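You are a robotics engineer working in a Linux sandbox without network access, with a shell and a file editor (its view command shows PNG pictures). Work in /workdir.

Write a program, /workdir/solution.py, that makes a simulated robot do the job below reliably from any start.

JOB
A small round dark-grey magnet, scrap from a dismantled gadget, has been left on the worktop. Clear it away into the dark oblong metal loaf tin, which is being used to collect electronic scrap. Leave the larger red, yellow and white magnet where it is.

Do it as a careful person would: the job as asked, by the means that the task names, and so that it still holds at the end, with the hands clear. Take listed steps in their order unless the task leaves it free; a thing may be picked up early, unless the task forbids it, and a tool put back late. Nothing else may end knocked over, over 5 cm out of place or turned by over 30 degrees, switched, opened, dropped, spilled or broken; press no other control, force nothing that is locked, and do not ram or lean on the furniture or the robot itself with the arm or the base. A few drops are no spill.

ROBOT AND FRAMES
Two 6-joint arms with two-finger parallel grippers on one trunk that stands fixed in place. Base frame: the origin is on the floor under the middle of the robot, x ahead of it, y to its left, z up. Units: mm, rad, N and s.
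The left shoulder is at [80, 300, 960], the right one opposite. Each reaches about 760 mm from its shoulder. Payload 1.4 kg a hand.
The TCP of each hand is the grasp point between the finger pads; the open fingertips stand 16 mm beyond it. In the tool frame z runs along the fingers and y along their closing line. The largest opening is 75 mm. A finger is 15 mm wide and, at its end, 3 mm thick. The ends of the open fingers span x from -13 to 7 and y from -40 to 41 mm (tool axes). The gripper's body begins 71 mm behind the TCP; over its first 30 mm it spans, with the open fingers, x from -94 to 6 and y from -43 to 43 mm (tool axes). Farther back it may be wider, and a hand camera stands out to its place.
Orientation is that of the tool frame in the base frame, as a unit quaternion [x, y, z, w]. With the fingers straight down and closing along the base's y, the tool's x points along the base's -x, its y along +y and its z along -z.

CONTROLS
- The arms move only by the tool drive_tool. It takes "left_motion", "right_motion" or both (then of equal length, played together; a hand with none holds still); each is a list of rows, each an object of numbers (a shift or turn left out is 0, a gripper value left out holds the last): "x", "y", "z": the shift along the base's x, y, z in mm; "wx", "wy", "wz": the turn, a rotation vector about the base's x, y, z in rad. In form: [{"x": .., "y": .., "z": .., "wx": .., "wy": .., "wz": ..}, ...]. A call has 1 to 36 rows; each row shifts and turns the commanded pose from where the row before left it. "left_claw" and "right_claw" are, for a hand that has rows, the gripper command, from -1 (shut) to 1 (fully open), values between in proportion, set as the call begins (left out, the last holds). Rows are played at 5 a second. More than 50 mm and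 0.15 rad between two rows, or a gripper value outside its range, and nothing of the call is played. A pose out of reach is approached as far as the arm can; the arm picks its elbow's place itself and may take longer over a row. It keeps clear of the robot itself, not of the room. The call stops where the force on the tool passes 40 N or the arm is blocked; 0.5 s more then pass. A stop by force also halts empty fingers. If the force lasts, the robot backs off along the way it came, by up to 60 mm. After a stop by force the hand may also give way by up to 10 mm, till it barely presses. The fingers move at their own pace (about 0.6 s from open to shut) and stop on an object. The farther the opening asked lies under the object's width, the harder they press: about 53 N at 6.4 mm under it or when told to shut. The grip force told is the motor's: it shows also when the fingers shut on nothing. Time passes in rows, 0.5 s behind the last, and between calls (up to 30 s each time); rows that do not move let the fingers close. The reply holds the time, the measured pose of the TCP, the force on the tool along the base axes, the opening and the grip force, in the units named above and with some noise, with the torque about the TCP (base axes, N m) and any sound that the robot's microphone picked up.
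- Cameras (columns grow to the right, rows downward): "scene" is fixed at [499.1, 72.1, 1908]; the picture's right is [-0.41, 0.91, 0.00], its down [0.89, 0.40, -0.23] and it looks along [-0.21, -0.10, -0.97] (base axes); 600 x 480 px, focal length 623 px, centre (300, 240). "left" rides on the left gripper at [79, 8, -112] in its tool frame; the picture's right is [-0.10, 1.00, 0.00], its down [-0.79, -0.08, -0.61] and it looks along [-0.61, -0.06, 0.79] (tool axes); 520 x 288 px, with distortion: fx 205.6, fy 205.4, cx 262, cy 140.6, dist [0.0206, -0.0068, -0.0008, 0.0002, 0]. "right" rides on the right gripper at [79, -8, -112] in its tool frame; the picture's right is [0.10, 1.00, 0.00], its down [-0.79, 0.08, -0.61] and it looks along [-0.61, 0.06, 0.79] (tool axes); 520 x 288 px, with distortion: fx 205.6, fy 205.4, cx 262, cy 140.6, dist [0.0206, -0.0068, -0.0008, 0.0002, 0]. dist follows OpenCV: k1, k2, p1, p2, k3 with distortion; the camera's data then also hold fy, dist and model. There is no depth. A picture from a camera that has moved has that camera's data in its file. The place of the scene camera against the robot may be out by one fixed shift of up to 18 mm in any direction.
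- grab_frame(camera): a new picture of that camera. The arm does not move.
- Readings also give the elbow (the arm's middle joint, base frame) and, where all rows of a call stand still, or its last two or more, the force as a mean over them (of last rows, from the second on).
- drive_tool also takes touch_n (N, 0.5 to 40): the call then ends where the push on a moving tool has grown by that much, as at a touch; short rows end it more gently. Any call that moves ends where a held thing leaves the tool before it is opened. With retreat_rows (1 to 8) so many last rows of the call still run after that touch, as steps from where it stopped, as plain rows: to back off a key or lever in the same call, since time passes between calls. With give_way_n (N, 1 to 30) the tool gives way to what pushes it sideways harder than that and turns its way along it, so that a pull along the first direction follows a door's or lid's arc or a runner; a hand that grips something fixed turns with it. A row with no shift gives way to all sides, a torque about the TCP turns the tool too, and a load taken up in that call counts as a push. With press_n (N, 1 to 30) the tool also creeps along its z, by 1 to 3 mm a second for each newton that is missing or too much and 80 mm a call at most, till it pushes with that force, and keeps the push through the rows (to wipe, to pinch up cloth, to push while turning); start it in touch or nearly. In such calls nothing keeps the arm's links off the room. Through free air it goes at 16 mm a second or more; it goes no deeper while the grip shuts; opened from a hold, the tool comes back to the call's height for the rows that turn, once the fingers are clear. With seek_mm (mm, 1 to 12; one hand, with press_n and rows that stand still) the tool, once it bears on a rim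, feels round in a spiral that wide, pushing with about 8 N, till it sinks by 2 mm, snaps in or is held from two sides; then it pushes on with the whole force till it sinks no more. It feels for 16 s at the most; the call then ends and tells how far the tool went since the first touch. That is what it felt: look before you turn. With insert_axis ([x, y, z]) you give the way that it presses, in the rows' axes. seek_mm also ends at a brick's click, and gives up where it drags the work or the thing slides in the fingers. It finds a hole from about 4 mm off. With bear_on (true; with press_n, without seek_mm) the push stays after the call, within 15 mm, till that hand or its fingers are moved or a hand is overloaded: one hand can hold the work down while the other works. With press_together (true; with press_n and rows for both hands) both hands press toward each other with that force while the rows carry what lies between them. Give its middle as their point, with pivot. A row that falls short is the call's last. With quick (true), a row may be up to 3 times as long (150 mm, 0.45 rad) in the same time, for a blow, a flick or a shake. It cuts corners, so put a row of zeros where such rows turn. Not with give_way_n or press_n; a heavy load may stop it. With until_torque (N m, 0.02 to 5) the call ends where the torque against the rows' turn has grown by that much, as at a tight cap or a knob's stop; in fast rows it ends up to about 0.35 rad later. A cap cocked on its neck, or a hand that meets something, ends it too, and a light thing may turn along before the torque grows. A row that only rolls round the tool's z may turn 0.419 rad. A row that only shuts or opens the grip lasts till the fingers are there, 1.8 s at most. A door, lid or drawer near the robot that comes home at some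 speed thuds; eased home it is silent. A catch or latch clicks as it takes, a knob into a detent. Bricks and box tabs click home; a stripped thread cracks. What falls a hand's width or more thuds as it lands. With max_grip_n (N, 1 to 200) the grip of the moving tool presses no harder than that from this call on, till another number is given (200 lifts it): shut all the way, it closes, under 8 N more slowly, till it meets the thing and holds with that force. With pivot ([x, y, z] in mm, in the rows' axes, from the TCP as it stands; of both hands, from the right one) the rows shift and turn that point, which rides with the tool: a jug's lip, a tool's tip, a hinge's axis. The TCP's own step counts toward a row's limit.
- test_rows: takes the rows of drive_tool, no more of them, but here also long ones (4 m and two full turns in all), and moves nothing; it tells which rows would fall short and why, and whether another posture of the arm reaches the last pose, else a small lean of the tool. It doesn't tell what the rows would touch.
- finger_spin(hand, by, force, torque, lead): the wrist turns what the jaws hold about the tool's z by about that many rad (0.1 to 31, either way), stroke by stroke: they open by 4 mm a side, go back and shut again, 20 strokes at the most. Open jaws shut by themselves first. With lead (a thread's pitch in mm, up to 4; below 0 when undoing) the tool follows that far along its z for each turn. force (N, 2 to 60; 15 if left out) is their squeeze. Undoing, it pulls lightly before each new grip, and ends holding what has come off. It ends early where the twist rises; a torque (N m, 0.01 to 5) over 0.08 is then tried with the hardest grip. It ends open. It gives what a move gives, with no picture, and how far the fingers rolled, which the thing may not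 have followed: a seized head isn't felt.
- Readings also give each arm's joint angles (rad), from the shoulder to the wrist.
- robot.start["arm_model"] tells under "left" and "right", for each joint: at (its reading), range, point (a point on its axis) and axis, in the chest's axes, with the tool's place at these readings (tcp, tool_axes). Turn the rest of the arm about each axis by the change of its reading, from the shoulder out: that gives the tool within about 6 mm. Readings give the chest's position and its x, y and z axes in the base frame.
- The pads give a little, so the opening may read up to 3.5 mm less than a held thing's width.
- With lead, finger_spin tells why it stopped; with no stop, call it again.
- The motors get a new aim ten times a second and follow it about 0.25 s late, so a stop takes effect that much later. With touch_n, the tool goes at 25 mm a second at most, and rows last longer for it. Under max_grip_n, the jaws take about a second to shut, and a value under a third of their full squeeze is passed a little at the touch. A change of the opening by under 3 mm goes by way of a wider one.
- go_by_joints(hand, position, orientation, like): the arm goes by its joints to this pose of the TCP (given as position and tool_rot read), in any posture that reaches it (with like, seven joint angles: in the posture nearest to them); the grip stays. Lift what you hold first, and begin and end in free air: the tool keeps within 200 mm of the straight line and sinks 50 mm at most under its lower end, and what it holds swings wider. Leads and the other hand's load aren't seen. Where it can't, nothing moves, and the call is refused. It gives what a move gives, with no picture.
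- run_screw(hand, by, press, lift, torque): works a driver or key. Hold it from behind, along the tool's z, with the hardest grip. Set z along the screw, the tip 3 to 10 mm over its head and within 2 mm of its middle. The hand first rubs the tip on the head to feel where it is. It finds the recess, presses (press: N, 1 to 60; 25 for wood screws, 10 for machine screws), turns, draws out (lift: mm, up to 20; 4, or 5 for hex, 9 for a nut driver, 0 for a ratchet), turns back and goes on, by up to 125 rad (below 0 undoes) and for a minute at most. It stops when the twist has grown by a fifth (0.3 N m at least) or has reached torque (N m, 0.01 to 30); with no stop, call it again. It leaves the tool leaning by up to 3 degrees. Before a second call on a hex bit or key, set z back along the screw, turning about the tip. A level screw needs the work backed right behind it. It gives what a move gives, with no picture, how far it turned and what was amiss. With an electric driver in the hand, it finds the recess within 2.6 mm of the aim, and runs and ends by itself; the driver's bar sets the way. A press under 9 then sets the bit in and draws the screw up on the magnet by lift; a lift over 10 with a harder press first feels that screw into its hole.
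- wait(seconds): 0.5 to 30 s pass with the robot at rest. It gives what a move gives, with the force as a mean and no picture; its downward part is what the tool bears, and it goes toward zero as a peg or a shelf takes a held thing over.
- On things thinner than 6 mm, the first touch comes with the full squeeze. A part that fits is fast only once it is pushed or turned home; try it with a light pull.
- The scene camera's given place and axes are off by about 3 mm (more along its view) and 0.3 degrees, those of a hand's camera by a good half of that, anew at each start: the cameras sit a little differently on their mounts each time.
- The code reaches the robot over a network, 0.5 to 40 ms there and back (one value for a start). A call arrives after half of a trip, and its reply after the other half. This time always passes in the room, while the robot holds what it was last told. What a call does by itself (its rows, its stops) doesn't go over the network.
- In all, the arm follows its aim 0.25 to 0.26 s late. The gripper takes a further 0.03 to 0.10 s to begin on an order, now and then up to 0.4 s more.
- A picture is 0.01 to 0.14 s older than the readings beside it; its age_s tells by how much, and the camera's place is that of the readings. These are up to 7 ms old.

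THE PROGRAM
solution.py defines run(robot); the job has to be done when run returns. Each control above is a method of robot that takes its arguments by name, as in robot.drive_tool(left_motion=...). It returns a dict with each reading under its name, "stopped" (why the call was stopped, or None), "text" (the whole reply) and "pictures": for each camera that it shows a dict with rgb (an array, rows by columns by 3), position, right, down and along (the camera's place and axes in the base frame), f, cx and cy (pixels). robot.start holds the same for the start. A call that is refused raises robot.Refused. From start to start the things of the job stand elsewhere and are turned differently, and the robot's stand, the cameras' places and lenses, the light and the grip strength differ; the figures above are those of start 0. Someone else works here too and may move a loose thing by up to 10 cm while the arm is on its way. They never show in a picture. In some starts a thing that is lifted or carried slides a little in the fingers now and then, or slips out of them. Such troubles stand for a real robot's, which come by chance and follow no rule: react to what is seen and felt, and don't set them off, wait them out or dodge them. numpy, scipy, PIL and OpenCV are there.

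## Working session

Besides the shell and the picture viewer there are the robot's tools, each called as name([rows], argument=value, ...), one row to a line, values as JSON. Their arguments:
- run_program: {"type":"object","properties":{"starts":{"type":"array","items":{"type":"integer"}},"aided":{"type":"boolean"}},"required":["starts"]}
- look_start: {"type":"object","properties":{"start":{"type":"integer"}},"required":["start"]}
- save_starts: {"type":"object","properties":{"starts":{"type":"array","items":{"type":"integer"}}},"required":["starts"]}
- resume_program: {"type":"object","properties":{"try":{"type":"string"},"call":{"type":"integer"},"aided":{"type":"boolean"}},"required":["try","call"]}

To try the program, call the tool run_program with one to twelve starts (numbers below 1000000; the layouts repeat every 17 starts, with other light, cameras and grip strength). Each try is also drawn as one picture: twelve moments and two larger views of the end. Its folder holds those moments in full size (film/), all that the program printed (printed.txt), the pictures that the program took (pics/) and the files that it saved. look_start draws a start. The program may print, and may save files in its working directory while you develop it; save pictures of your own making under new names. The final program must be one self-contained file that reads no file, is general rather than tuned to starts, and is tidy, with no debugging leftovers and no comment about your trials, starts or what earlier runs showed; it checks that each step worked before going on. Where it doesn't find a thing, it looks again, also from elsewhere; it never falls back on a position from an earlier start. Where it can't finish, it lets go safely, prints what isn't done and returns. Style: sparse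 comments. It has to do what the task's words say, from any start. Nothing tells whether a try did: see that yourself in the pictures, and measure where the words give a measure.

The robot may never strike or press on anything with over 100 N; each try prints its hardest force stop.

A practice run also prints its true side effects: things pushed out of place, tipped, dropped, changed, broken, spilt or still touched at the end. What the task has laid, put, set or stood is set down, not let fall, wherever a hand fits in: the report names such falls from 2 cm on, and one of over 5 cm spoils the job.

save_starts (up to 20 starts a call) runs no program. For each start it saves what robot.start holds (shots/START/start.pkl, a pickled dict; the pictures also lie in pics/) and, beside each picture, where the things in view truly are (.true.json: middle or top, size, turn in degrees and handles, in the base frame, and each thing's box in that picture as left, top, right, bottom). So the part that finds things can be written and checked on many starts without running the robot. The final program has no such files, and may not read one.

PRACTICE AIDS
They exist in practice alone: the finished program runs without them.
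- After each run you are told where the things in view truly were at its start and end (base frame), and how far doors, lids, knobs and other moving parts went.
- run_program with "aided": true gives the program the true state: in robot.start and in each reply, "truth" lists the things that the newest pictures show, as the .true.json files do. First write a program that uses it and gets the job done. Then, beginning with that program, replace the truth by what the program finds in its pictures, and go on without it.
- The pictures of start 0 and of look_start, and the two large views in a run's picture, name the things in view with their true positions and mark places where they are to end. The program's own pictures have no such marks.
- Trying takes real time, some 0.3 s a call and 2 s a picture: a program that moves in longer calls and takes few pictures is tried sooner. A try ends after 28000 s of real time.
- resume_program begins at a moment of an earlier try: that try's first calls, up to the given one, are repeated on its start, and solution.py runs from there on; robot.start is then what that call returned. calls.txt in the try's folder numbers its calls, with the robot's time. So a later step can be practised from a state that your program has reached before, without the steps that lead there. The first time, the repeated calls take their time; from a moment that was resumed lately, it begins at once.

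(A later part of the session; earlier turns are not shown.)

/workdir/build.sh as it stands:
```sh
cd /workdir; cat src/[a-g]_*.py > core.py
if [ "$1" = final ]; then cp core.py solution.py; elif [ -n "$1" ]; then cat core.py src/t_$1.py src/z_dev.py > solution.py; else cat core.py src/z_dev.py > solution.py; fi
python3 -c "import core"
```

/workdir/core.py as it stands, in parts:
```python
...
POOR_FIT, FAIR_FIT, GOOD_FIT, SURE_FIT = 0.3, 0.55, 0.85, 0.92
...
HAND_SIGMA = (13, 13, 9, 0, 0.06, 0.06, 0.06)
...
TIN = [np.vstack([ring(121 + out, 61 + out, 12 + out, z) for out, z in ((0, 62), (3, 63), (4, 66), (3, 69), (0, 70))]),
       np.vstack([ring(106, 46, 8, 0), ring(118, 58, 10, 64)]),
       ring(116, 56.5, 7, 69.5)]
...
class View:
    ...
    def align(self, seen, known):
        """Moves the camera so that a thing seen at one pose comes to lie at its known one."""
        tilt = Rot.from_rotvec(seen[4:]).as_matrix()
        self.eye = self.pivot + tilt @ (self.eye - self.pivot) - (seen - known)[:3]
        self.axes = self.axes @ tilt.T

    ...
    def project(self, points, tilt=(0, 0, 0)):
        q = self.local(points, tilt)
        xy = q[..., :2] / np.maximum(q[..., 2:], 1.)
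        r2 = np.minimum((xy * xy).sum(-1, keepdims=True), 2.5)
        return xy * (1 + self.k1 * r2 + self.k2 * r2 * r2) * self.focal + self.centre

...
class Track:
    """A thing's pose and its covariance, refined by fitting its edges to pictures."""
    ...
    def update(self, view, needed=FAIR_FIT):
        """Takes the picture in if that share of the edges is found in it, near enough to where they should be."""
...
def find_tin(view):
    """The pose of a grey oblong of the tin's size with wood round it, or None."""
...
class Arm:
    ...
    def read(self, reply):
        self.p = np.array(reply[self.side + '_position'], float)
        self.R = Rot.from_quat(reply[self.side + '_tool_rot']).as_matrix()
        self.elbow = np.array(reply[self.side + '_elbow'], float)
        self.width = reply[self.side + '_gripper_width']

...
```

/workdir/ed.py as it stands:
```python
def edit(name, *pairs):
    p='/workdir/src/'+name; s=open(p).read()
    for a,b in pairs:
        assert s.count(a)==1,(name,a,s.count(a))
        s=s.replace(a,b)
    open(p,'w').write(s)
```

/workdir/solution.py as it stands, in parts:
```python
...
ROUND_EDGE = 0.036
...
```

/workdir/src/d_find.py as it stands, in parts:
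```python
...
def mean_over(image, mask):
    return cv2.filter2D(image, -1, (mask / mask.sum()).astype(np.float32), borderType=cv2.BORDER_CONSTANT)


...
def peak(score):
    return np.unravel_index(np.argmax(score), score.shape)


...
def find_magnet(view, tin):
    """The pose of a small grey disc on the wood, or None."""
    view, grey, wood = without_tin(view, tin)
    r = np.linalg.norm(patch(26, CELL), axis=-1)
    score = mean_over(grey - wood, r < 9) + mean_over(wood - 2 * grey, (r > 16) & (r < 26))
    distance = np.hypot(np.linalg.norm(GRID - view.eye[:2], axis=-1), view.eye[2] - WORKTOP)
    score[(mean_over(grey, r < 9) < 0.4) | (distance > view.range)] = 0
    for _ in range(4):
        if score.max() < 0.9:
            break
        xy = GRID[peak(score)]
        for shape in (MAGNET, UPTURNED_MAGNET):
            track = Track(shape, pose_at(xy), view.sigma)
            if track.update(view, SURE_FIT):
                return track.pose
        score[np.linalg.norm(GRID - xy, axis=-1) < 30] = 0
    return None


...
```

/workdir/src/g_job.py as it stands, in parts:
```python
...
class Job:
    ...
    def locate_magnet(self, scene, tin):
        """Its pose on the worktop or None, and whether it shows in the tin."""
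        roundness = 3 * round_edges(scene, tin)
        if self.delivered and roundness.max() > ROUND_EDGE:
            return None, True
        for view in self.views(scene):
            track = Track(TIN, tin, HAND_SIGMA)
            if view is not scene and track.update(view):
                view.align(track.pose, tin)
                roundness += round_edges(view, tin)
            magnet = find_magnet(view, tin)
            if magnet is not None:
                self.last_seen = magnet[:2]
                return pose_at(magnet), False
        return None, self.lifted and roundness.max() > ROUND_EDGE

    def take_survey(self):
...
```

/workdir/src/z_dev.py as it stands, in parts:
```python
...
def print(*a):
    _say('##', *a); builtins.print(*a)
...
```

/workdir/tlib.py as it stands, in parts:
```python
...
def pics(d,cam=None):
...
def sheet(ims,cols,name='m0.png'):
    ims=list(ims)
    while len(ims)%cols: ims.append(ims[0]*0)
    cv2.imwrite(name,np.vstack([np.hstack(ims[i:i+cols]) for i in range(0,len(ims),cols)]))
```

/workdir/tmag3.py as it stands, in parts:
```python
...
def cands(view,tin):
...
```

```bash
cd /workdir && for s in 21 23 33 20; do echo == $s; grep -E "NOTE|##|changed|sound|heard|reach|fit (mag|flip) True.* 910\. \]" runs/025_start$s/out.txt | sed 's/pitch.roll//; s/  */ /g' | cut -c1-75; done; grep -E "TRUTH..?'frid" runs/025_start33/out.txt | awk 'NR>2' | head -8;  grep -E "plan right pick" runs/025_start33/out.txt | cut -c1-130
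```

```text
== 21
 fit mag True 1.00 0.31 [647.1 -76.5 910. ] [-0. 0. 0. 0.] sd [0.5 0.5 0. 2
NOTE miss [ 1.4 1. -1.3] [44.3 -1.1] w 44.00
## forced drop 2 0 3
## Setback: the magnet slipped out of the fingers.
 NOTE guess [536. 350.]
 NOTE drag [ -0. -30.] from [553.2 213.2]
NOTE miss [-0.1 -0.3 -4.1] [26.9 -0.2] w 44.20
NOTE miss [ 0.2 -2.2 6.9] [29.9 0.6] w 44.10
NOTE rest [ 0.7 -0. 7.2] [28.9 0.3] w 20.40
NOTE miss [-2.2 1.5 4.1] [33.1 0.4] w 44.30
NOTE rest [ 0.9 -0.5 -1.8] [30.9 0.5] w 11.30
 NOTE drag [ 0.9 35.7] from [552.3 177.5]
NOTE miss [-2.2 -0.8 -1.1] [27.3 0.1] w 44.50
## The small magnet lies in the tin.
== 23
 fit mag True 1.00 0.21 [ 476.2 -167.2 910. ] [-0. -0. 0. -0.] sd [0.4 0.4 
NOTE miss [ 0.7 -2. 0.3] [42. -0.] w 44.00
## forced drop 2 3 6
## Setback: the magnet slipped out of the fingers.
 NOTE drag [ 0. 30.] from [516.8 -30. ]
NOTE miss [ 0.4 -0.9 -1.1] [28.1 -0.2] w 44.00
 fit mag True 0.94 0.17 [ 452.1 -128.7 910. ] [-0. 0. 0. 0.] sd [0.5 0.6 0.
NOTE miss [ 0.9 -0.4 1.3] [32.5 0.3] w 43.90
NOTE rest [ 0.8 -2.6 -0.8] [30. 8.6] w 20.80
 NOTE drag [ -3.6 -35.7] from [520.4 5.7]
NOTE miss [0. 0.5 0.6] [27.4 0.2] w 43.60
## The small magnet lies in the tin.
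== 33
 fit mag True 1.00 0.50 [621.9 -57.3 910. ] [ 0. -0. 0. -0.] sd [0.5 0.4 0.
NOTE miss [ 0.4 1.5 -3.8] [46.1 0.9] w 43.90
## forced drop 2 2 7
## Setback: the magnet slipped out of the fingers.
 fit mag True 1.00 0.54 [ 581.9 -273.1 910. ] [-0. 0. 0. -0.] sd [0.5 0.4 0
NOTE miss [-1. 0.5 -3.1] [37.8 0.8] w 44.10
NOTE rest [ 0.5 -1.3 -3.5] [35.4 -0.2] w 20.30
## The small magnet lies in the tin.
== 20
 fit mag True 1.00 0.25 [524.7 -50.7 910. ] [0. 0. 0. 0.] sd [0.4 0.4 0. 2.
NOTE miss [ 1. -1.2 -1.1] [38.1 0.1] w 43.80
## forced drop 2 10 16
## Setback: the magnet slipped out of the fingers.
NOTE miss [-0.9 -2.9 6.9] [26.4 0.1] w 44.20
NOTE rest [ 1.2 -1.9 0.1] [31. 0.6] w 20.50
## The small magnet lies in the tin.
   TRUTH ('frid', [612.0, -57.0, 924.0], -106.0, 5)
   TRUTH ('frid', [555.0, -80.0, 1020.0], -106.0, 5)
   TRUTH ('frid', [516.0, -59.0, 1027.0], -109.0, 10)
   TRUTH ('frid', [585.0, -264.0, 918.0], -131.0, 10)
   TRUTH ('frid', [587.0, -271.0, 916.0], 164.0, 0)
   TRUTH ('frid', [588.0, -270.0, 916.0], 165.0, 1)
   TRUTH ('frid', [582.0, -271.0, 925.0], 164.0, 2)
   TRUTH ('frid', [569.0, -272.0, 1020.0], 164.0, 3)
   plan right pick clear 24.07 score 10.22 blind 0 [621.9 -57.3 910. ] yaw/pitch/roll [ 33.5  44.1 -10. ] lean 0.60
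   plan right pick clear 11.33 score 6.21 blind 0 [621.9 -57.3 910. ] yaw/pitch/roll [43.4 45.  -0. ] lean 0.60
   plan right pick clear 21.80 score 20.02 blind 0 [ 581.9 -273.1  910. ] yaw/pitch/roll [12.9 36.   0. ] lean 0.15
```

```bash
cd /workdir && cat > tedge.py <<'E'
import sys,re
src=open('tmag3.py').read().split('def one')[0];exec(src)
np.set_printoptions(precision=2)
ims=[]
for d,k in (('025_start21',1),('025_start21',3),('025_start20',1),('020_start1',1),('020_start1',5),('025_start23',1),('025_start23',3)):
    S=[p for p in pics('runs/'+d,'scene') if p.parked]
    p=S[min(k,len(S)-1)];v=p.view();tin=find_tin(v)
    for c in cands(v,tin):
        print(d,k,np.r_[c])
        u,w=v.project(np.r_[c[0],917.]).round().astype(int)
        ims.append(cv2.resize(np.pad(p.pic['rgb'][...,::-1],((20,20),(20,20),(0,0)))[w:w+40,u:u+40],(120,120)))
sheet(ims,len(ims))
E
python3 tedge.py; grep -E "TRUTH..?'frid|##" runs/025_start21/out.txt | sed -n 5,12p
```

```text
025_start21 1 [608.   -96.     1.78   0.79   0.9    1.     0.  ]
025_start21 1 [ 718.   -482.      1.3     0.75    0.76    0.52    0.33]
025_start21 3 [476.   -58.     1.53   0.73   0.78   1.     0.  ]
025_start21 3 [ 718.   -482.      1.3     0.68    0.76    0.52    0.33]
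025_start20 1 [452.   -50.     1.41   0.65   0.71   1.     0.  ]
020_start1 1 [460.    18.     1.41   0.91   0.89   1.     0.  ]
025_start23 1 [ 660.   -486.      1.19    0.65    0.69    0.64    0.18]
025_start23 3 [ 660.   -486.      1.2     0.68    0.7     0.64    0.18]
## forced drop 2 0 3
   TRUTH ('frid', [605.0, -100.0, 920.0], -48.0, 98)
## Setback: the magnet slipped out of the fingers.
   TRUTH ('frid', [606.0, -97.0, 920.0], -46.0, 98)
   TRUTH ('frid', [591.0, -103.0, 923.0], -40.0, 100)
   TRUTH ('frid', [540.0, -122.0, 1011.0], -39.0, 100)
   TRUTH ('frid', [445.0, -69.0, 1020.0], -24.0, 101)
   TRUTH ('frid', [453.0, -64.0, 994.0], -26.0, 100)
```

View /workdir/m0.png

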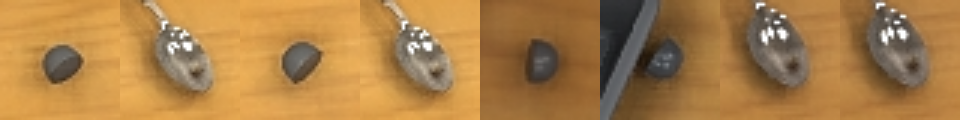

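```bash
cd /workdir && python3 - <<'E'
from ed import edit
edit('d_find.py',('''    """The pose of a small grey disc on the wood, or None."""''','''    """The pose of a small grey disc on the wood, or None. With wood all round it, it may also stand on edge."""'''),
("""    for _ in range(4):
        if score.max() < 0.9:""","""    alone = mean_over(wood, (r > 14) & (r < 20)) > 0.87
    for _ in range(4):
        if score.max() < 0.9:"""),
("if track.update(view, SURE_FIT):","if track.update(view, FAIR_FIT if alone[peak(score)] else SURE_FIT):"))
E
sh build.sh
cat > tfp.py <<'E'
import os
os.environ['OMP_NUM_THREADS']='1';os.environ['OPENBLAS_NUM_THREADS']='1'
from tlib import *
from multiprocessing import Pool
cv2.setNumThreads(1)
def one(d):
    A=pics(d);out=[];n=0
    for i,p in enumerate(A):
        if p.cam=='scene' and p.parked and n<6:
            n+=1
            v=p.view();tin=find_tin(v);m=find_magnet(v,tin);o=['S' if m is None else 'S%d,%d'%tuple(m[:2])]
            for q in A[i+1:i+9]:
                if q.cam=='scene': break
                v=q.view();T=Track(TIN,tin,HAND_SIGMA)
                if T.update(v): v.align(T.pose,tin)
                m=find_magnet(v,tin)
                if m is not None:o.append('%d,%d'%tuple(m[:2]))
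            out.append(' '.join(o))
    return d[5:]+' '+' | '.join(out)
print('\n'.join(Pool(2).map(one,sorted(glob.glob('runs/009_*'))+['runs/020_start%d'%i for i in (0,6,9,1,3,16)]+['runs/025_start%d'%i for i in (20,21,23)],1)))
E
python3 tfp.py
```

```text
009_start0 S382,-68 380,-71 384,-75 380,-72 383,-75 | S382,-68 | S | S
009_start1 S574,-149 570,-153 576,-157 571,-155 | S574,-149 | S | S
009_start12 S616,-185 611,-190 610,-186 615,-187 616,-189 | S616,-185 | S | S
009_start13 S562,9 560,9 559,7 562,6 | S562,9 | S425,-63 | S | S
009_start16 S617,-47 618,-51 618,-51 617,-50 | S617,-47 | S | S
009_start4 S631,-85 629,-88 640,-89 | S631,-85 | S468,-30 | S | S
009_start6 S470,-173 469,-177 467,-174 470,-177 | S470,-173 | S | S
009_start9 S512,-123 512,-124 511,-128 511,-126 512,-126 510,-126 | S512,-123 | S | S
020_start0 S382,-68 | S
020_start6 S470,-173 | S
020_start9 S512,-123 | S
020_start1 S574,-149 | S 463,20 | S462,18 466,13 459,11 464,18 | S462,18 466,13 461,11 464,18 | S462,18 466,13 460,12 464,18 | S
020_start3 S532,-47 | S | S 462,2 | S465,3 | S
020_start16 S617,-47 | S | S | S | S | S
025_start20 S524,-50 | S452,-47 455,-54 | S
025_start21 S647,-76 | S608,-96 612,-105 617,-78 | S608,-96 610,-101 612,-100 | S476,-59 476,-65 478,-63 | S | S
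025_start23 S476,-167 | S 448,-132 | S452,-128 | S | S
```

run_program(starts=[3001,3002,3003,3004,3005,3006,3007,3008,3009,3010,3011,3012])

```text
start 3001: the program ran to its end; ended at 72 s after 55 calls; force stops 0; side effects: none; picture: runs/026_start3001/film.png
truly, at the start (base frame, mm): fridge magnet middle [521.0, -119.0, 916.0], turned -169.0 degrees; loaf tin middle [512.0, 90.0, 945.0], turned -110.0 degrees; fridge magnet middle [600.0, -180.0, 916.0], turned -180.0 degrees; dish cloth middle [599.0, 559.0, 911.0]; left top drawer middle [622.0, -535.0, 761.0], slid to 0.0 (shut 0.0, open 420.0)
truly, at the end (base frame, mm): fridge magnet middle [522.0, 53.0, 920.0], turned 177.0 degrees; loaf tin middle [511.0, 89.0, 945.0], turned -110.0 degrees; dish cloth middle [599.0, 559.0, 911.0]; fridge magnet middle [600.0, -180.0, 916.0], turned -180.0 degrees
truly, parts that move: left top drawer slides from 0 (shut) to 420 (open) mm: 0 at the start, 0 to 0 on the way, 0 at the end
The small magnet lies in the tin.

start 3002: the program ran to its end; ended at 58 s after 50 calls; force stops 0; side effects: none; picture: runs/026_start3002/film.png
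truly, at the start (base frame, mm): fridge magnet middle [478.0, 22.0, 916.0], turned 112.0 degrees; loaf tin middle [400.0, 238.0, 945.0], turned 0.0 degrees; fridge magnet middle [500.0, -180.0, 916.0], turned -180.0 degrees; dish cloth middle [499.0, 559.0, 911.0]; coaster middle [660.0, -270.0, 913.0], turned -180.0 degrees; teaspoon middle [660.0, -430.0, 917.0], turned -165.0 degrees; left top drawer middle [522.0, -535.0, 761.0], slid to 0.0 (shut 0.0, open 420.0)
truly, at the end (base frame, mm): fridge magnet middle [381.0, 225.0, 920.0], turned 54.0 degrees; loaf tin middle [400.0, 238.0, 945.0], turned 0.0 degrees; dish cloth middle [499.0, 559.0, 911.0]; fridge magnet middle [500.0, -180.0, 916.0], turned -180.0 degrees; teaspoon middle [660.0, -430.0, 917.0], turned -165.0 degrees; left top drawer middle [522.0, -535.0, 761.0], slid to 0.0 (shut 0.0, open 420.0)
truly, parts that move: left top drawer slides from 0 (shut) to 420 (open) mm: 0 at the start, 0 to 0 on the way, 0 at the end
The small magnet lies in the tin.

start 3003: the program ran to its end; ended at 73 s after 54 calls; force stops 0; side effects: none; picture: runs/026_start3003/film.png
truly, at the start (base frame, mm): fridge magnet middle [577.0, -4.0, 916.0], turned -141.0 degrees; loaf tin middle [479.0, 145.0, 945.0], turned -4.0 degrees; fridge magnet middle [550.0, -230.0, 916.0], turned -180.0 degrees; dish cloth middle [549.0, 509.0, 911.0]; sponge middle [710.0, 210.0, 926.0]
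truly, at the end (base frame, mm): fridge magnet middle [451.0, 168.0, 920.0], turned -95.0 degrees; loaf tin middle [476.0, 145.0, 945.0], turned -3.0 degrees; dish cloth middle [549.0, 509.0, 911.0]; fridge magnet middle [550.0, -230.0, 916.0], turned -180.0 degrees
The small magnet lies in the tin.

start 3004: the program ran to its end; ended at 77 s after 55 calls; force stops 0; side effects: none; picture: runs/026_start3004/film.png
truly, at the start (base frame, mm): fridge magnet middle [617.0, -180.0, 916.0], turned 157.0 degrees; loaf tin middle [494.0, 76.0, 945.0], turned 141.0 degrees; fridge magnet middle [550.0, -230.0, 916.0], turned -180.0 degrees; dish cloth middle [549.0, 509.0, 911.0]; sponge middle [710.0, 210.0, 926.0]; coaster middle [710.0, -320.0, 913.0], turned -180.0 degrees
truly, at the end (base frame, mm): fridge magnet middle [471.0, 128.0, 920.0], turned -161.0 degrees; loaf tin middle [492.0, 74.0, 945.0], turned 142.0 degrees; dish cloth middle [549.0, 509.0, 911.0]; fridge magnet middle [550.0, -230.0, 916.0], turned -180.0 degrees
The small magnet lies in the tin.

start 3005: the program ran to its end; ended at 107 s after 71 calls; force stops 0; side effects: none; picture: runs/026_start3005/film.png
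truly, at the start (base frame, mm): fridge magnet middle [564.0, 9.0, 916.0], turned 142.0 degrees; loaf tin middle [550.0, 110.0, 945.0], turned -180.0 degrees; fridge magnet middle [550.0, -230.0, 916.0], turned -180.0 degrees; dish cloth middle [549.0, 509.0, 911.0]; sponge middle [710.0, 210.0, 926.0]; coaster middle [710.0, -320.0, 913.0], turned -180.0 degrees
truly, at the end (base frame, mm): fridge magnet middle [512.0, 141.0, 920.0], turned 153.0 degrees; loaf tin middle [550.0, 110.0, 945.0], turned -180.0 degrees; dish cloth middle [549.0, 509.0, 911.0]; fridge magnet middle [550.0, -230.0, 916.0], turned -180.0 degrees; teaspoon middle [710.0, -480.0, 917.0], turned -165.0 degrees
truly, parts that move: left top drawer slides from 0 (shut) to 420 (open) mm: 0 at the start, 0 to 0 on the way, 0 at the end
The small magnet lies in the tin.

start 3006: the program ran to its end; ended at 74 s after 55 calls; force stops 0; side effects: none; picture: runs/026_start3006/film.png
truly, at the start (base frame, mm): fridge magnet middle [630.0, -77.0, 916.0], turned -117.0 degrees; loaf tin middle [465.0, 159.0, 945.0], turned 85.0 degrees; fridge magnet middle [550.0, -280.0, 916.0], turned -180.0 degrees; dish cloth middle [549.0, 459.0, 911.0]; sponge middle [710.0, 160.0, 926.0]; coaster middle [710.0, -370.0, 913.0], turned -180.0 degrees
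truly, at the end (base frame, mm): fridge magnet middle [479.0, 127.0, 920.0], turned -127.0 degrees; loaf tin middle [464.0, 158.0, 945.0], turned 85.0 degrees; dish cloth middle [549.0, 459.0, 911.0]; fridge magnet middle [550.0, -280.0, 916.0], turned -180.0 degrees
truly, parts that move: kitchen scale tare button slides from 0 (shut) to 2 (open) mm: -0 at the start, -0 to -0 on the way, -0 at the end
The small magnet lies in the tin.

start 3007: the program ran to its end; ended at 127 s after 100 calls; force stops 0; side effects: none; picture: runs/026_start3007/film.png
truly, at the start (base frame, mm): fridge magnet middle [619.0, -101.0, 916.0], turned -132.0 degrees; loaf tin middle [515.0, 177.0, 945.0], turned -109.0 degrees; fridge magnet middle [600.0, -230.0, 916.0], turned -180.0 degrees; dish cloth middle [599.0, 509.0, 911.0]; left top drawer middle [622.0, -585.0, 761.0], slid to 0.0 (shut 0.0, open 420.0)
truly, at the end (base frame, mm): fridge magnet middle [517.0, 134.0, 920.0], turned -95.0 degrees; loaf tin middle [515.0, 177.0, 945.0], turned -109.0 degrees; dish cloth middle [599.0, 509.0, 911.0]; fridge magnet middle [600.0, -230.0, 916.0], turned -180.0 degrees
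truly, parts that move: left top drawer slides from 0 (shut) to 420 (open) mm: 0 at the start, 0 to 0 on the way, 0 at the end
The small magnet lies in the tin.

start 3008: the program ran to its end; ended at 198 s after 123 calls; force stops 0; side effects: none; picture: runs/026_start3008/film.png
truly, at the start (base frame, mm): fridge magnet middle [627.0, -52.0, 916.0], turned -107.0 degrees; loaf tin middle [466.0, 66.0, 945.0], turned -58.0 degrees; fridge magnet middle [550.0, -280.0, 916.0], turned -180.0 degrees; dish cloth middle [549.0, 459.0, 911.0]; sponge middle [710.0, 160.0, 926.0]; coaster middle [710.0, -370.0, 913.0], turned -180.0 degrees
truly, at the end (base frame, mm): fridge magnet middle [572.0, -43.0, 920.0], turned -142.0 degrees; loaf tin middle [532.0, -9.0, 945.0], turned -57.0 degrees; dish cloth middle [549.0, 459.0, 911.0]; fridge magnet middle [550.0, -280.0, 916.0], turned -180.0 degrees
Setback: something on the worktop has been moved.
The small magnet lies in the tin.

start 3009: the program ran to its end; ended at 63 s after 52 calls; force stops 0; side effects: none; picture: runs/026_start3009/film.png
truly, at the start (base frame, mm): fridge magnet middle [388.0, -70.0, 916.0], turned 9.0 degrees; loaf tin middle [389.0, 141.0, 945.0], turned 90.0 degrees; dish cloth middle [499.0, 509.0, 911.0]; fridge magnet middle [500.0, -230.0, 916.0], turned -180.0 degrees; sponge middle [660.0, 210.0, 926.0]; left top drawer middle [522.0, -585.0, 761.0], slid to 0.0 (shut 0.0, open 420.0)
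truly, at the end (base frame, mm): fridge magnet middle [405.0, 100.0, 920.0], turned -24.0 degrees; loaf tin middle [389.0, 140.0, 945.0], turned 89.0 degrees; dish cloth middle [499.0, 509.0, 911.0]; fridge magnet middle [500.0, -230.0, 916.0], turned -180.0 degrees; teaspoon middle [660.0, -480.0, 917.0], turned -165.0 degrees; left top drawer middle [522.0, -585.0, 761.0], slid to 0.0 (shut 0.0, open 420.0); coaster middle [660.0, -320.0, 913.0], turned -180.0 degrees
truly, parts that move: left top drawer slides from 0 (shut) to 420 (open) mm: 0 at the start, 0 to 0 on the way, 0 at the end
The small magnet lies in the tin.

start 3010: the program ran to its end; ended at 74 s after 58 calls; force stops 0; side effects: none; picture: runs/026_start3010/film.png
truly, at the start (base frame, mm): fridge magnet middle [582.0, -154.0, 916.0], turned 1.0 degrees; loaf tin middle [475.0, 152.0, 945.0], turned 68.0 degrees; fridge magnet middle [550.0, -230.0, 916.0], turned -180.0 degrees; dish cloth middle [549.0, 509.0, 911.0]; sponge middle [710.0, 210.0, 926.0]; coaster middle [710.0, -320.0, 913.0], turned -180.0 degrees
truly, at the end (base frame, mm): fridge magnet middle [457.0, 108.0, 920.0], turned 41.0 degrees; loaf tin middle [475.0, 152.0, 945.0], turned 68.0 degrees; dish cloth middle [549.0, 509.0, 911.0]; fridge magnet middle [550.0, -230.0, 916.0], turned -180.0 degrees
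truly, parts that move: kitchen scale tare button slides from 0 (shut) to 2 (open) mm: -0 at the start, -0 to -0 on the way, -0 at the end
The small magnet lies in the tin.

start 3011: the program ran to its end; ended at 74 s after 55 calls; force stops 0; side effects: none; picture: runs/026_start3011/film.png
truly, at the start (base frame, mm): fridge magnet middle [621.0, -175.0, 916.0], turned 103.0 degrees; loaf tin middle [532.0, 103.0, 945.0], turned 78.0 degrees; fridge magnet middle [600.0, -230.0, 916.0], turned -180.0 degrees; dish cloth middle [599.0, 509.0, 911.0]; left top drawer middle [622.0, -585.0, 761.0], slid to 0.0 (shut 0.0, open 420.0)
truly, at the end (base frame, mm): fridge magnet middle [544.0, 68.0, 920.0], turned 52.0 degrees; loaf tin middle [531.0, 103.0, 945.0], turned 78.0 degrees; dish cloth middle [599.0, 509.0, 911.0]; fridge magnet middle [600.0, -230.0, 916.0], turned -180.0 degrees
truly, parts that move: left top drawer slides from 0 (shut) to 420 (open) mm: 0 at the start, 0 to 0 on the way, 0 at the end
The small magnet lies in the tin.

start 3012: the program ran to its end; ended at 79 s after 57 calls; force stops 0; side effects: none; picture: runs/026_start3012/film.png
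truly, at the start (base frame, mm): fridge magnet middle [529.0, -52.0, 916.0], turned -175.0 degrees; loaf tin middle [485.0, 127.0, 945.0], turned -108.0 degrees; fridge magnet middle [550.0, -280.0, 916.0], turned -180.0 degrees; dish cloth middle [549.0, 459.0, 911.0]; sponge middle [710.0, 160.0, 926.0]; coaster middle [710.0, -370.0, 913.0], turned -180.0 degrees
truly, at the end (base frame, mm): fridge magnet middle [491.0, 91.0, 920.0], turned 103.0 degrees; loaf tin middle [483.0, 124.0, 945.0], turned -108.0 degrees; dish cloth middle [549.0, 459.0, 911.0]; fridge magnet middle [550.0, -280.0, 916.0], turned -180.0 degrees
The small magnet lies in the tin.
```

```bash
cd /workdir && for s in 3005 3008; do echo == $s; grep -E "NOTE|##|changed|sound|heard|reach|round|fit (mag|flip|tin) True.* 910\. \]" runs/026_start$s/out.txt | sed 's/pitch.roll//; s/  */ /g' | cut -c1-60 | tr '\n' '|'; echo; done; python3 - <<'E'
from tlib import *
ims=[]
for d in ('026_start3005',):
    P=[p for p in pics('runs/'+d,'scene') if p.parked][-1];v=P.view();tin=find_tin(v);u,w=v.project(tin[:3]).round().astype(int)
    ims.append(cv2.resize(P.pic['rgb'][...,::-1][max(0,w-110):w+110,u-110:u+110],(440,440)))
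sheet(ims,1)
E
```

```text
== 3005
 fit tin True 0.91 0.77 [541. 104.7 910. ] [-0.1 -0. 0. -0. | round 0.0030| fit mag True 1.00 0.39 [555. 4.9 910. ] [-0. 0. 0. 0.] sd [|NOTE miss [ 3.5 -2.2 -1.4] [45. 1.4] w 43.40|NOTE rest [-1.9 1.4 -3.4] [45.1 8.8] w 18.30| fit tin True 0.91 0.66 [540.6 104.6 910. ] [ 0.1 -0. 0. -0.| round 0.0110| round 0.0000| round 0.0070| round 0.0000| round 0.0125| round 0.0000| round 0.0183| round 0.0000| round 0.0011|## The small magnet lies in the tin.|
== 3008
 fit tin True 0.94 0.65 [461.1 59.9 910. ] [121.7 0. -0. -0.| round 0.0033| fit mag True 1.00 0.08 [620.3 -56.1 910. ] [0. 0. 0. 0.] sd| changed 13384.00|## Setback: something on the worktop has been moved.| fit tin True 0.94 1.02 [512.8 -17. 910. ] [122. 0. -0. 0.] | round 0.0049| round 0.0052| round 0.0018| round 0.0036| round 0.0042| round 0.0000| round 0.0000| round 0.0000| round 0.0060| NOTE guess [620. -56.]| NOTE drag [-67.2 67.2] from [512.8 -17. ]|NOTE miss [-0.1 -0.2 -0.3] [27.1 -0.4] w 43.70| fit tin True 0.96 0.71 [451.7 43.9 910. ] [121.1 0. -0. -0.| round 0.0020| fit mag True 1.00 0.08 [620.3 -56.1 910. ] [0. 0. 0. 0.] sd|NOTE miss [3. 2.7 1.4] [48.9 2.1] w 44.20|NOTE rest [ 1.2 -0.2 -7. ] [30.3 -0.2] w 18.00| fit tin True 0.96 0.70 [451.7 43.9 910. ] [121.2 0. -0. -0.| round 0.0378| NOTE drag [ 61.1 -60.9] from [451.7 43.9]|NOTE miss [ 0.2 -0.5 -0.8] [27.6 -1.1] w 43.90| fit tin True 0.95 0.83 [526.2 -14.3 910. ] [123. -0. -0. -0| round 0.0308|## The small magnet lies in the tin.|
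```

View /workdir/m0.png

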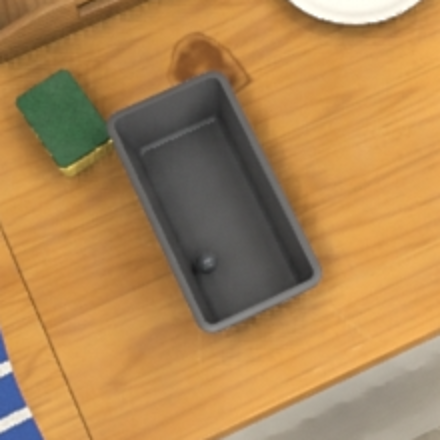

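```bash
cd /workdir && python3 - <<'E'
from ed import edit
edit('g_job.py',("        return None, self.lifted and roundness.max() > ROUND_EDGE\n","        return None, self.lifted and roundness.max() > ROUND_EDGE * (0.6 if self.delivered else 1)\n"))
E
sh build.sh final; cp -r src src_v3; awk 'length>120' solution.py; sed -n 1,50p solution.py; sed -n '/^# The job/,/def viewpoint/p;/def drag_tin/,$p' solution.py
```

```text
"""Clears the small grey magnet from the worktop into the loaf tin.

The scene camera finds the things, a hand's camera guides the last stretch, and the
heights are settled by touch. Lengths are in mm, angles in rad.
"""
from copy import copy
from types import SimpleNamespace

import cv2
import numpy as np
from scipy.ndimage import distance_transform_edt, gaussian_filter1d, map_coordinates
from scipy.spatial.transform import Rotation as Rot

UP = np.array([0., 0., 1.])
SIGN = {'left': 1, 'right': -1}
WORKTOP = 910.
TIN_HEIGHT = 70.
TIN_FLOOR = 4.
CLUTTER_HEIGHT = 25.
LENS = np.array([79., 0., -112.])
CRUISE = 1030.
HOVER = 92.
PICK_OPENING = 44.
RELEASE_OPENING = 32.
MAGNET_WIDTH = (9., 25.)
RIM_WIDTH = (0.8, 16.)
TIN_TOLERANCE = 25.
DRAG_SLACK = 12.
GRIP_FORCE = 25.
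LEAST_ROOM, FAIR_ROOM, AMPLE_ROOM = 2., 10., 22.
PASSABLE_SCORE, FAIR_SCORE = 0., 8.
LEAST_REACH = 6.
ROUNDS = 14
SEARCHES = 4
POOR_FIT, FAIR_FIT, GOOD_FIT, SURE_FIT = 0.3, 0.55, 0.85, 0.92
ROUND_EDGE = 0.036
LOOKOUTS = ((400, 320, -0.2), (380, 80, -0.3), (460, 275, -0.95), (435, 120, 0.35))
STILL = {'z': 0.}
SCENE_SIGMA = (4, 4, 0, 0.05, 0, 0, 0)
LOOKOUT_SIGMA = (10, 10, 3, 0.1, 0.01, 0.01, 0)
HAND_SIGMA = (13, 13, 9, 0, 0.06, 0.06, 0.06)
CELL = 2.
GRID = np.stack(np.meshgrid(np.arange(150, 900, CELL), np.arange(-600, 600, CELL), indexing='ij'), -1)


class Setback(Exception):
    """A step did not work out."""


# Shapes. A pose is x, y, z of a thing's foot, its yaw, and the error of the hand's read orientation.
# The job

def attempt(step, way):
    """Takes the step, and notes the way if it fails."""
    try:
        step(way)
    except Setback:
        way.arm.failed.append(way)
        raise


class Job:
    def __init__(self, robot):
        self.robot = robot
        self.arms = [Arm(robot, side) for side in SIGN]
        self.survey = None
        self.lifted = self.delivered = self.in_tin = self.lost = False
        self.home = self.last_seen = None
        self.searched = []
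        self.alarms = 0

    def holder(self):
        return next((arm for arm in self.arms if arm.holding), None)

    def look(self, arm=None):
        camera = arm.side if arm else 'scene'
        return View(self.robot.grab_frame(camera=camera)['pictures'][camera], self.arms, arm)

    def stand_back(self):
        """Parks both hands; one that holds the magnet stays over the worktop."""
        for arm in self.arms:
            if not arm.holding and arm.width < RELEASE_OPENING - 5:
                arm.grip(RELEASE_OPENING)
            arm.park(self.survey.front + 90 if arm.holding else 270.)

    def views(self, scene):
        """The scene camera's picture, then pictures of the worktop from the free hands."""
        yield scene
        for arm in self.arms:
            if not arm.holding:
                side = SIGN[arm.side]
                for x, y, yaw in LOOKOUTS:
                    arm.move(np.array([x, side * y, 1060.]), R=tool_axes(side * yaw, 0.47))
                    yield self.look(arm)
                arm.park()

    def locate_tin(self, scene):
        for view in self.views(scene):
            tin = find_tin(view)
            if tin is not None:
                return pose_at(tin, tin[3])
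        raise Setback('the tin is not to be seen')

    def locate_magnet(self, scene, tin):
        """Its pose on the worktop or None, and whether it shows in the tin."""
        roundness = 3 * round_edges(scene, tin)
        if self.delivered and roundness.max() > ROUND_EDGE:
            return None, True
        for view in self.views(scene):
            track = Track(TIN, tin, HAND_SIGMA)
            if view is not scene and track.update(view):
                view.align(track.pose, tin)
                roundness += round_edges(view, tin)
            magnet = find_magnet(view, tin)
            if magnet is not None:
                self.last_seen = magnet[:2]
                return pose_at(magnet), False
        return None, self.lifted and roundness.max() > ROUND_EDGE * (0.6 if self.delivered else 1)

    def take_survey(self):
        self.stand_back()
        scene = self.look()
        tin = self.locate_tin(scene)
        self.stand_back()
        magnet, self.in_tin = (None, False) if self.holder() else self.locate_magnet(scene, tin)
        self.stand_back()
        self.lost = magnet is None and not self.in_tin and not self.holder()
        if self.lost:
            magnet = hiding_place(scene, tin, self.last_seen, self.searched)
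        self.survey = Survey(scene, tin, magnet)

    def tin_displaced(self):
        return self.home is not None and np.linalg.norm(self.home - self.survey.tin[:3]) > TIN_TOLERANCE

    def check_scene(self):
        """Watches for things being moved; if it keeps raising the alarm, the hand's camera is relied on instead."""
        if self.alarms < 4 and self.survey.changed(self.look(), self.holder()) > 150:
            self.alarms += 1
            raise Setback('something on the worktop has been moved')

    def viewpoint(self, way):
    def drag_tin(self, shift):
        """Slides the tin by its rim."""
        survey = self.survey
        way = best_of(plan_drag(arm, survey, shift) for arm in self.arms if not arm.holding)
        if way is None and np.linalg.norm(shift) > 45:
            self.drag_tin(shift / 2)
            return
        if way is None:
            raise Setback('no hand can take hold of the tin')
        arm = way.arm
        arm.grip(PICK_OPENING)
        self.approach(way, TIN, survey.tin, (55, 35, 12, 0), lambda near: plan_drag(arm, survey, shift, near))
        arm.shut_on('rim', RIM_WIDTH)
        if self.home is None:
            self.home = survey.tin[:3]
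        try:
            arm.move(arm.p + overdrawn(shift), step=4)
        finally:
            arm.let_go(PICK_OPENING)

    def uncover(self):
        """Slides the tin away from where it may hide the magnet."""
        guess = self.survey.magnet[:2]
        self.searched.append(guess)
        shifts = [(shift, after) for shift, after in free_shifts(self.arms, self.survey)
                  if beyond_rim(guess, after.tin) > 35]
        if not shifts:
            raise Setback('the magnet is not to be seen')
        self.drag_tin(plan_room(self.arms, shifts, otherwise=shifts[0][0]))

    def advance(self):
        """Takes the magnet to the tin or to where the other hand can take it over, making room first if need be."""
        arms, survey = self.arms, self.survey
        ways = plan_job(arms, survey, PASSABLE_SCORE)
        shift = None if ways else plan_room(arms, free_shifts(arms, survey))
        if shift is not None:
            self.drag_tin(shift)
            return
        ways = ways or plan_job(arms, survey, -np.inf)
        if ways is None:
            raise Setback('no hand has the room and the reach for it')
        pick, place = ways
        if pick:
            attempt(self.pick, pick)
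        if place.arm.holding:
            attempt(self.place, place)
        else:
            self.set_down(self.holder(), place.arm)

    def withdraw(self):
        """Leaves the hands clear, and a magnet that is still held on the worktop."""
        for tries in range(4):
            try:
                if self.holder() and tries == 1:
                    self.take_survey()
                if self.holder():
                    self.holder().rise()
                    self.set_down(self.holder(), self.holder(), checked=tries < 2)
                self.stand_back()
                return
            except (Setback, self.robot.Refused) as trouble:
                print(f'Setback: {trouble}.')


def run(robot):
    job = Job(robot)
    for rounds_left in range(ROUNDS, -1, -1):
        try:
            job.take_survey()
            carry_on = rounds_left > 2 and not job.in_tin
            if carry_on and not job.lost:
                job.advance()
            elif carry_on and len(job.searched) < SEARCHES:
                job.uncover()
            elif rounds_left and job.tin_displaced():
                job.drag_tin(job.home - job.survey.tin[:3])
            else:
                break
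        except (Setback, robot.Refused) as trouble:
            print(f'Setback: {trouble}.')
    job.withdraw()
    print('The small magnet lies in the tin.' if job.in_tin else 'Not done: the small magnet is not seen in the tin.')
    if job.tin_displaced():
        print('Not done: the tin is not back in its place.')
```

```bash
cd /workdir && ls && wc -l solution.py && md5sum solution.py && sed -n 1,260p solution.py
```

```text
aided1.py
build.sh
clear.py
core.py
core_old.py
core_v1.py
ed.py
geo.py
kin.py
m0.png
m1.png
m2.png
mag.pkl
mc.pkl
pics
reach.py
rep.sh
runs
sheet.py
shots
show.py
solution.py
src
src_v1
src_v2
src_v3
start0
t22.py
t37.py
t_a.txt
t_b.txt
tchg.py
tedge.py
tfp.py
tin.pkl
tlib.py
tlook.py
tmag.py
tmag2.py
tmag3.py
tmc.py
tmc2.py
tmc3.py
tmc4.py
tmc5.py
tplan.py
trnd.py
tscene.py
tscene2.py
ttin.py
ttin2.py
ttin3.py
ttin4.py
tv.py
vis.py
1012 solution.py
70ec44232ccaf2f39c597c15ba3382f9  solution.py
"""Clears the small grey magnet from the worktop into the loaf tin.

The scene camera finds the things, a hand's camera guides the last stretch, and the
heights are settled by touch. Lengths are in mm, angles in rad.
"""
from copy import copy
from types import SimpleNamespace

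import cv2
import numpy as np
from scipy.ndimage import distance_transform_edt, gaussian_filter1d, map_coordinates
from scipy.spatial.transform import Rotation as Rot

UP = np.array([0., 0., 1.])
SIGN = {'left': 1, 'right': -1}
WORKTOP = 910.
TIN_HEIGHT = 70.
TIN_FLOOR = 4.
CLUTTER_HEIGHT = 25.
LENS = np.array([79., 0., -112.])
CRUISE = 1030.
HOVER = 92.
PICK_OPENING = 44.
RELEASE_OPENING = 32.
MAGNET_WIDTH = (9., 25.)
RIM_WIDTH = (0.8, 16.)
TIN_TOLERANCE = 25.
DRAG_SLACK = 12.
GRIP_FORCE = 25.
LEAST_ROOM, FAIR_ROOM, AMPLE_ROOM = 2., 10., 22.
PASSABLE_SCORE, FAIR_SCORE = 0., 8.
LEAST_REACH = 6.
ROUNDS = 14
SEARCHES = 4
POOR_FIT, FAIR_FIT, GOOD_FIT, SURE_FIT = 0.3, 0.55, 0.85, 0.92
ROUND_EDGE = 0.036
LOOKOUTS = ((400, 320, -0.2), (380, 80, -0.3), (460, 275, -0.95), (435, 120, 0.35))
STILL = {'z': 0.}
SCENE_SIGMA = (4, 4, 0, 0.05, 0, 0, 0)
LOOKOUT_SIGMA = (10, 10, 3, 0.1, 0.01, 0.01, 0)
HAND_SIGMA = (13, 13, 9, 0, 0.06, 0.06, 0.06)
CELL = 2.
GRID = np.stack(np.meshgrid(np.arange(150, 900, CELL), np.arange(-600, 600, CELL), indexing='ij'), -1)


class Setback(Exception):
    """A step did not work out."""


# Shapes. A pose is x, y, z of a thing's foot, its yaw, and the error of the hand's read orientation.

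def ring(half_length, half_width, corner, z, n=6):
    a = (np.arange(4)[:, None] + np.linspace(0, 1, n)).ravel() * np.pi / 2
    sx, sy = np.repeat([1, -1, -1, 1], n), np.repeat([1, 1, -1, -1], n)
    return np.stack([sx * (half_length - corner) + corner * np.cos(a),
                     sy * (half_width - corner) + corner * np.sin(a), np.full_like(a, z)], -1)


def disc(radius, z):
    return ring(radius, radius, radius, z, 9)


BALL = np.vstack([disc(np.cos(a), np.sin(a)) for a in np.linspace(-1.3, 1.3, 5)])
MAGNET = [np.vstack([disc(10.5, 0), disc(10.5, 6)]
                    + [disc(10.3 * np.cos(a), 6 + 8 * np.sin(a)) for a in np.linspace(0.25, 1.5, 6)])]
UPTURNED_MAGNET = [[0, 0, 12] - MAGNET[0]]
TIN = [np.vstack([ring(121 + out, 61 + out, 12 + out, z) for out, z in ((0, 62), (3, 63), (4, 66), (3, 69), (0, 70))]),
       np.vstack([ring(106, 46, 8, 0), ring(118, 58, 10, 64)]),
       ring(116, 56.5, 7, 69.5)]


def pose_at(xy, yaw=0., z=WORKTOP):
    return np.array([xy[0], xy[1], z, yaw, 0, 0, 0], float)


def placed(points, pose):
    return points @ Rot.from_rotvec(UP * pose[3]).as_matrix().T + pose[:3]


def beyond_rim(xy, tin):
    """Level distance from the tin's outer edge, below zero inside."""
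    d, c, s = xy - tin[:2], np.cos(tin[3]), np.sin(tin[3])
    a = np.abs(d[..., 0] * c + d[..., 1] * s) - 110
    b = np.abs(d[..., 1] * c - d[..., 0] * s) - 50
    return np.hypot(a.clip(0), b.clip(0)) + np.minimum(np.maximum(a, b), 0) - 15


def tin_gap(points, tin):
    """Distance from the tin's walls."""
    r, z = beyond_rim(points[..., :2], tin), points[..., 2] - tin[2]
    side = np.maximum(-21 + 13 * (z / TIN_HEIGHT).clip(0, 1) - r, r)
    above = z - TIN_HEIGHT
    return np.hypot(side.clip(0), above.clip(0)) + np.minimum(np.maximum(side, above), 0)


# Pictures

def sample(image, uv, outside=np.nan):
    """The image at these pixels."""
    rows = uv.reshape(-1, uv.shape[-2], 2).astype(np.float32)
    values = cv2.remap(image, rows, None, cv2.INTER_LINEAR, borderValue=[outside] * 4)
    return values.reshape(uv.shape[:-1] + image.shape[2:])


def ramp(value, low, high):
    return ((value - low) / (high - low)).clip(0, 1)


class View:
    """A picture with maps of its wood, its dark grey and what the robot leaves free."""

    def __init__(self, picture, arms, carrier=None):
        self.rgb = picture['rgb'].astype(np.float32)
        self.eye = np.array(picture['position'], float)
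        self.axes = np.array([picture[k] for k in ('right', 'down', 'along')], float)
        self.focal = np.array([picture['f'], picture.get('fy', picture['f'])])
        self.centre = np.array([picture['cx'], picture['cy']])
        self.k1, self.k2 = picture.get('dist', (0, 0))[:2]
        self.pivot = carrier.p if carrier else self.eye
        self.sigma, self.range = (LOOKOUT_SIGMA, 430) if carrier else (SCENE_SIGMA, np.inf)

        r, g, b = np.moveaxis(cv2.GaussianBlur(self.rgb, (0, 0), 0.7) + 1, -1, 0)
        woody = (b < 0.58 * r) & (g > 0.55 * r) & (g < 0.85 * r) & (r > 40)
        level = np.percentile(r[woody], 65) if woody.sum() > 200 else 170.
        top = np.maximum(np.maximum(r, g), b)
        chroma = (top - np.minimum(np.minimum(r, g), b)) / (0.6 * top + 0.2 * level)
        self.grey = (ramp(chroma, 0.52, 0.3) * ramp(top / level, 0.85, 0.65)).astype(np.float32)
        brown = ramp(b / r, 0.68, 0.52) * ramp(g / r, 0.4, 0.5) * ramp(g / r, 0.92, 0.84)
        self.wood = brown * ramp(r / level, 0.15, 0.3)

        self.free = np.zeros_like(self.grey)
        self.free[4:-4, 4:-4] = 1
        for arm in arms:
            for part in arm.fingers() if arm is carrier else arm.links():
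                self.free[self.covered(part, 2)] = 0

    def align(self, seen, known):
        """Moves the camera so that a thing seen at one pose comes to lie at its known one."""
        tilt = Rot.from_rotvec(seen[4:]).as_matrix()
        self.eye = self.pivot + tilt @ (self.eye - self.pivot) - (seen - known)[:3]
        self.axes = self.axes @ tilt.T

    def local(self, points, tilt=(0, 0, 0)):
        points = self.pivot + (points - self.pivot) @ Rot.from_rotvec(tilt).as_matrix()
        return (points - self.eye) @ self.axes.T

    def project(self, points, tilt=(0, 0, 0)):
        q = self.local(points, tilt)
        xy = q[..., :2] / np.maximum(q[..., 2:], 1.)
        r2 = np.minimum((xy * xy).sum(-1, keepdims=True), 2.5)
        return xy * (1 + self.k1 * r2 + self.k2 * r2 * r2) * self.focal + self.centre

    def pixels(self, points, pose):
        return self.project(placed(points, pose), pose[4:])

    def covered(self, points, margin):
        """Mask of the points' convex hull."""
        mask = np.zeros(self.grey.shape, np.uint8)
        points = points[self.local(points)[:, 2] > 15]
        if len(points) > 2:
            hull = cv2.convexHull(self.project(points).round().astype(np.int32))
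            cv2.fillConvexPoly(mask, hull, 1)
            cv2.polylines(mask, [hull], True, 1, 2 * margin)
        return mask > 0

    def from_above(self, image, z):
        """The image laid on GRID at this height."""
        points = np.dstack([GRID, np.full(GRID.shape[:2], z)])
        return sample(image.astype(np.float32), self.project(points), 0) * (self.local(points)[..., 2] > 30)


def silhouette(view, part, pose, spacing):
    """A convex part's outline in the undistorted picture: its corners, and evenly spaced points with their normals."""
    part = np.vstack([part + t * (np.roll(part, 1, 0) - part) for t in (0, 0.25, 0.5, 0.75)])
    q = view.local(placed(part, pose), pose[4:])
    part, q = part[q[:, 2] > 15], q[q[:, 2] > 15]
    if len(q) < 10:
        return None
    flat = (q[:, :2] / q[:, 2:] * view.focal).astype(np.float32)
    i = cv2.convexHull(flat, returnPoints=False)[:, 0]
    j = np.roll(i, -1)
    edge = flat[j] - flat[i]
    length = np.linalg.norm(edge, axis=1) + 1e-6
    ends = np.cumsum(length)
    s = np.arange(0, ends[-1], spacing)
    k = np.searchsorted(ends, s, side='right').clip(0, len(i) - 1)
    t = (1 - (ends[k] - s) / length[k])[:, None]
    w = t * q[i[k], 2:] / (t * q[i[k], 2:] + (1 - t) * q[j[k], 2:])
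    points = part[i[k]] * (1 - w) + part[j[k]] * w
    return SimpleNamespace(hull=flat[i], flat=flat[i[k]] + t * edge[k], points=points,
                           normals=edge[k, ::-1] * [1, -1] / length[k, None], sense=np.zeros(len(k)),
                           keep=sample(view.free, view.pixels(points, pose), 0) > 0.5)


def outline(view, shape, pose, spacing):
    """Visible edge points, their outward normals, and whether it gets lighter (1) or darker (-1) that way.

    A sense of 0 marks the outer outline, where anything may lie behind.
    """
    parts = [silhouette(view, part, pose, spacing) for part in shape]
    if None in parts:
        return np.zeros((0, 3)), np.zeros((0, 2)), np.zeros(0)
    if shape is TIN:
        def depth(part, within):
            return np.array([cv2.pointPolygonTest(within.hull, uv, True) for uv in part.flat.tolist()])

        rim, body, mouth = parts
        rim.sense[depth(rim, body) > 3] = -1
        body.keep &= depth(body, rim) < 0
        mouth.keep &= depth(mouth, rim) > 6
        mouth.sense[:] = 1
    return [np.concatenate([getattr(part, name)[part.keep] for part in parts])
            for name in ('points', 'normals', 'sense')]


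def edges(view, uv, normals, sense, span):
    """Offset along each normal to the best edge, and its strength."""
    s = np.arange(-span - 4, span + 4.01, 0.5)
    line = uv[:, None] + s[:, None] * normals[:, None]
    grey = sample(view.grey, line)
    inner, outer = (grey[:, :-16] + grey[:, 4:-12]) / 2, (grey[:, 12:-4] + grey[:, 16:]) / 2
    colour = sample(view.rgb, line, 0)
    red, green, blue = np.moveaxis(gaussian_filter1d(colour, 1.6, axis=1, order=1)[:, 8:-8], -1, 0)
    sense = sense[:, None]
    slope = np.where(sense, 1.4 * (sense * blue).clip(0), np.hypot(red, green))
    contrast = ramp(slope / (gaussian_filter1d(colour[..., 1], 3, axis=1)[:, 8:-8] + 10), 0.01, 0.05)
    strength = np.nan_to_num(np.where(sense, 0.7 * contrast, np.maximum(inner - outer, contrast * (0.3 + 0.2 * inner))))
    s, rows = s[8:-8], np.arange(len(uv))
    k = np.argmax(strength * np.sqrt(slope) * np.exp(-0.5 * (s / span) ** 2), axis=1).clip(1, len(s) - 2)
    for _ in range(3):
        k = (k - 1 + np.argmax([slope[rows, k + d] for d in (-1, 0, 1)], axis=0)).clip(1, len(s) - 2)
    a, b, c = (slope[rows, k + d] for d in (-1, 0, 1))
    return s[k] + 0.25 * ((a - c) / np.minimum(a - 2 * b + c, -1e-6)).clip(-1, 1), strength[rows, k]


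class Track:
    """A thing's pose and its covariance, refined by fitting its edges to pictures."""

    def __init__(self, shape, pose, sigma):
        self.shape, self.pose, self.cov = shape, pose.copy(), np.diag(np.square(sigma) + 1e-10)
        self.spacing, self.gap, self.spans = (4, 6, (8, 5, 4, 3)) if shape is TIN else (1.5, 3, (5, 3, 2, 2))

    def loosen(self, shift, turn):
        self.cov = self.cov + np.diag(np.square([shift] * 3 + [0] + [turn] * 3))

    def linearised(self, view, root, x):
        """The edges at x, a step from the pose in units of its uncertainty, and how they move with x."""
        pose = self.pose + root @ x
        points, normals, sense = outline(view, self.shape, pose, self.spacing)
        uv = view.pixels(points, pose)
        return uv, normals, sense, np.stack([(view.pixels(points, pose + 0.01 * d) - uv) * 100 for d in root.T], -1)

    def search(self, view, root):
        """A coarse match by sampling."""
        soft = cv2.GaussianBlur(view.grey, (0, 0), 0.6 * self.gap)
        down, across = np.gradient(cv2.GaussianBlur(np.log(view.rgb[..., 2] + 10), (0, 0), 0.35 * self.gap))
        rng = np.random.default_rng(0)
        x = np.zeros(7)
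        for spread, count in ((1.2, 4000), (0.7, 1500), (0.4, 1500), (0.2, 800), (0.1, 500), (0.05, 500)):
            uv, normals, sense, slopes = self.linearised(view, root, x)
```

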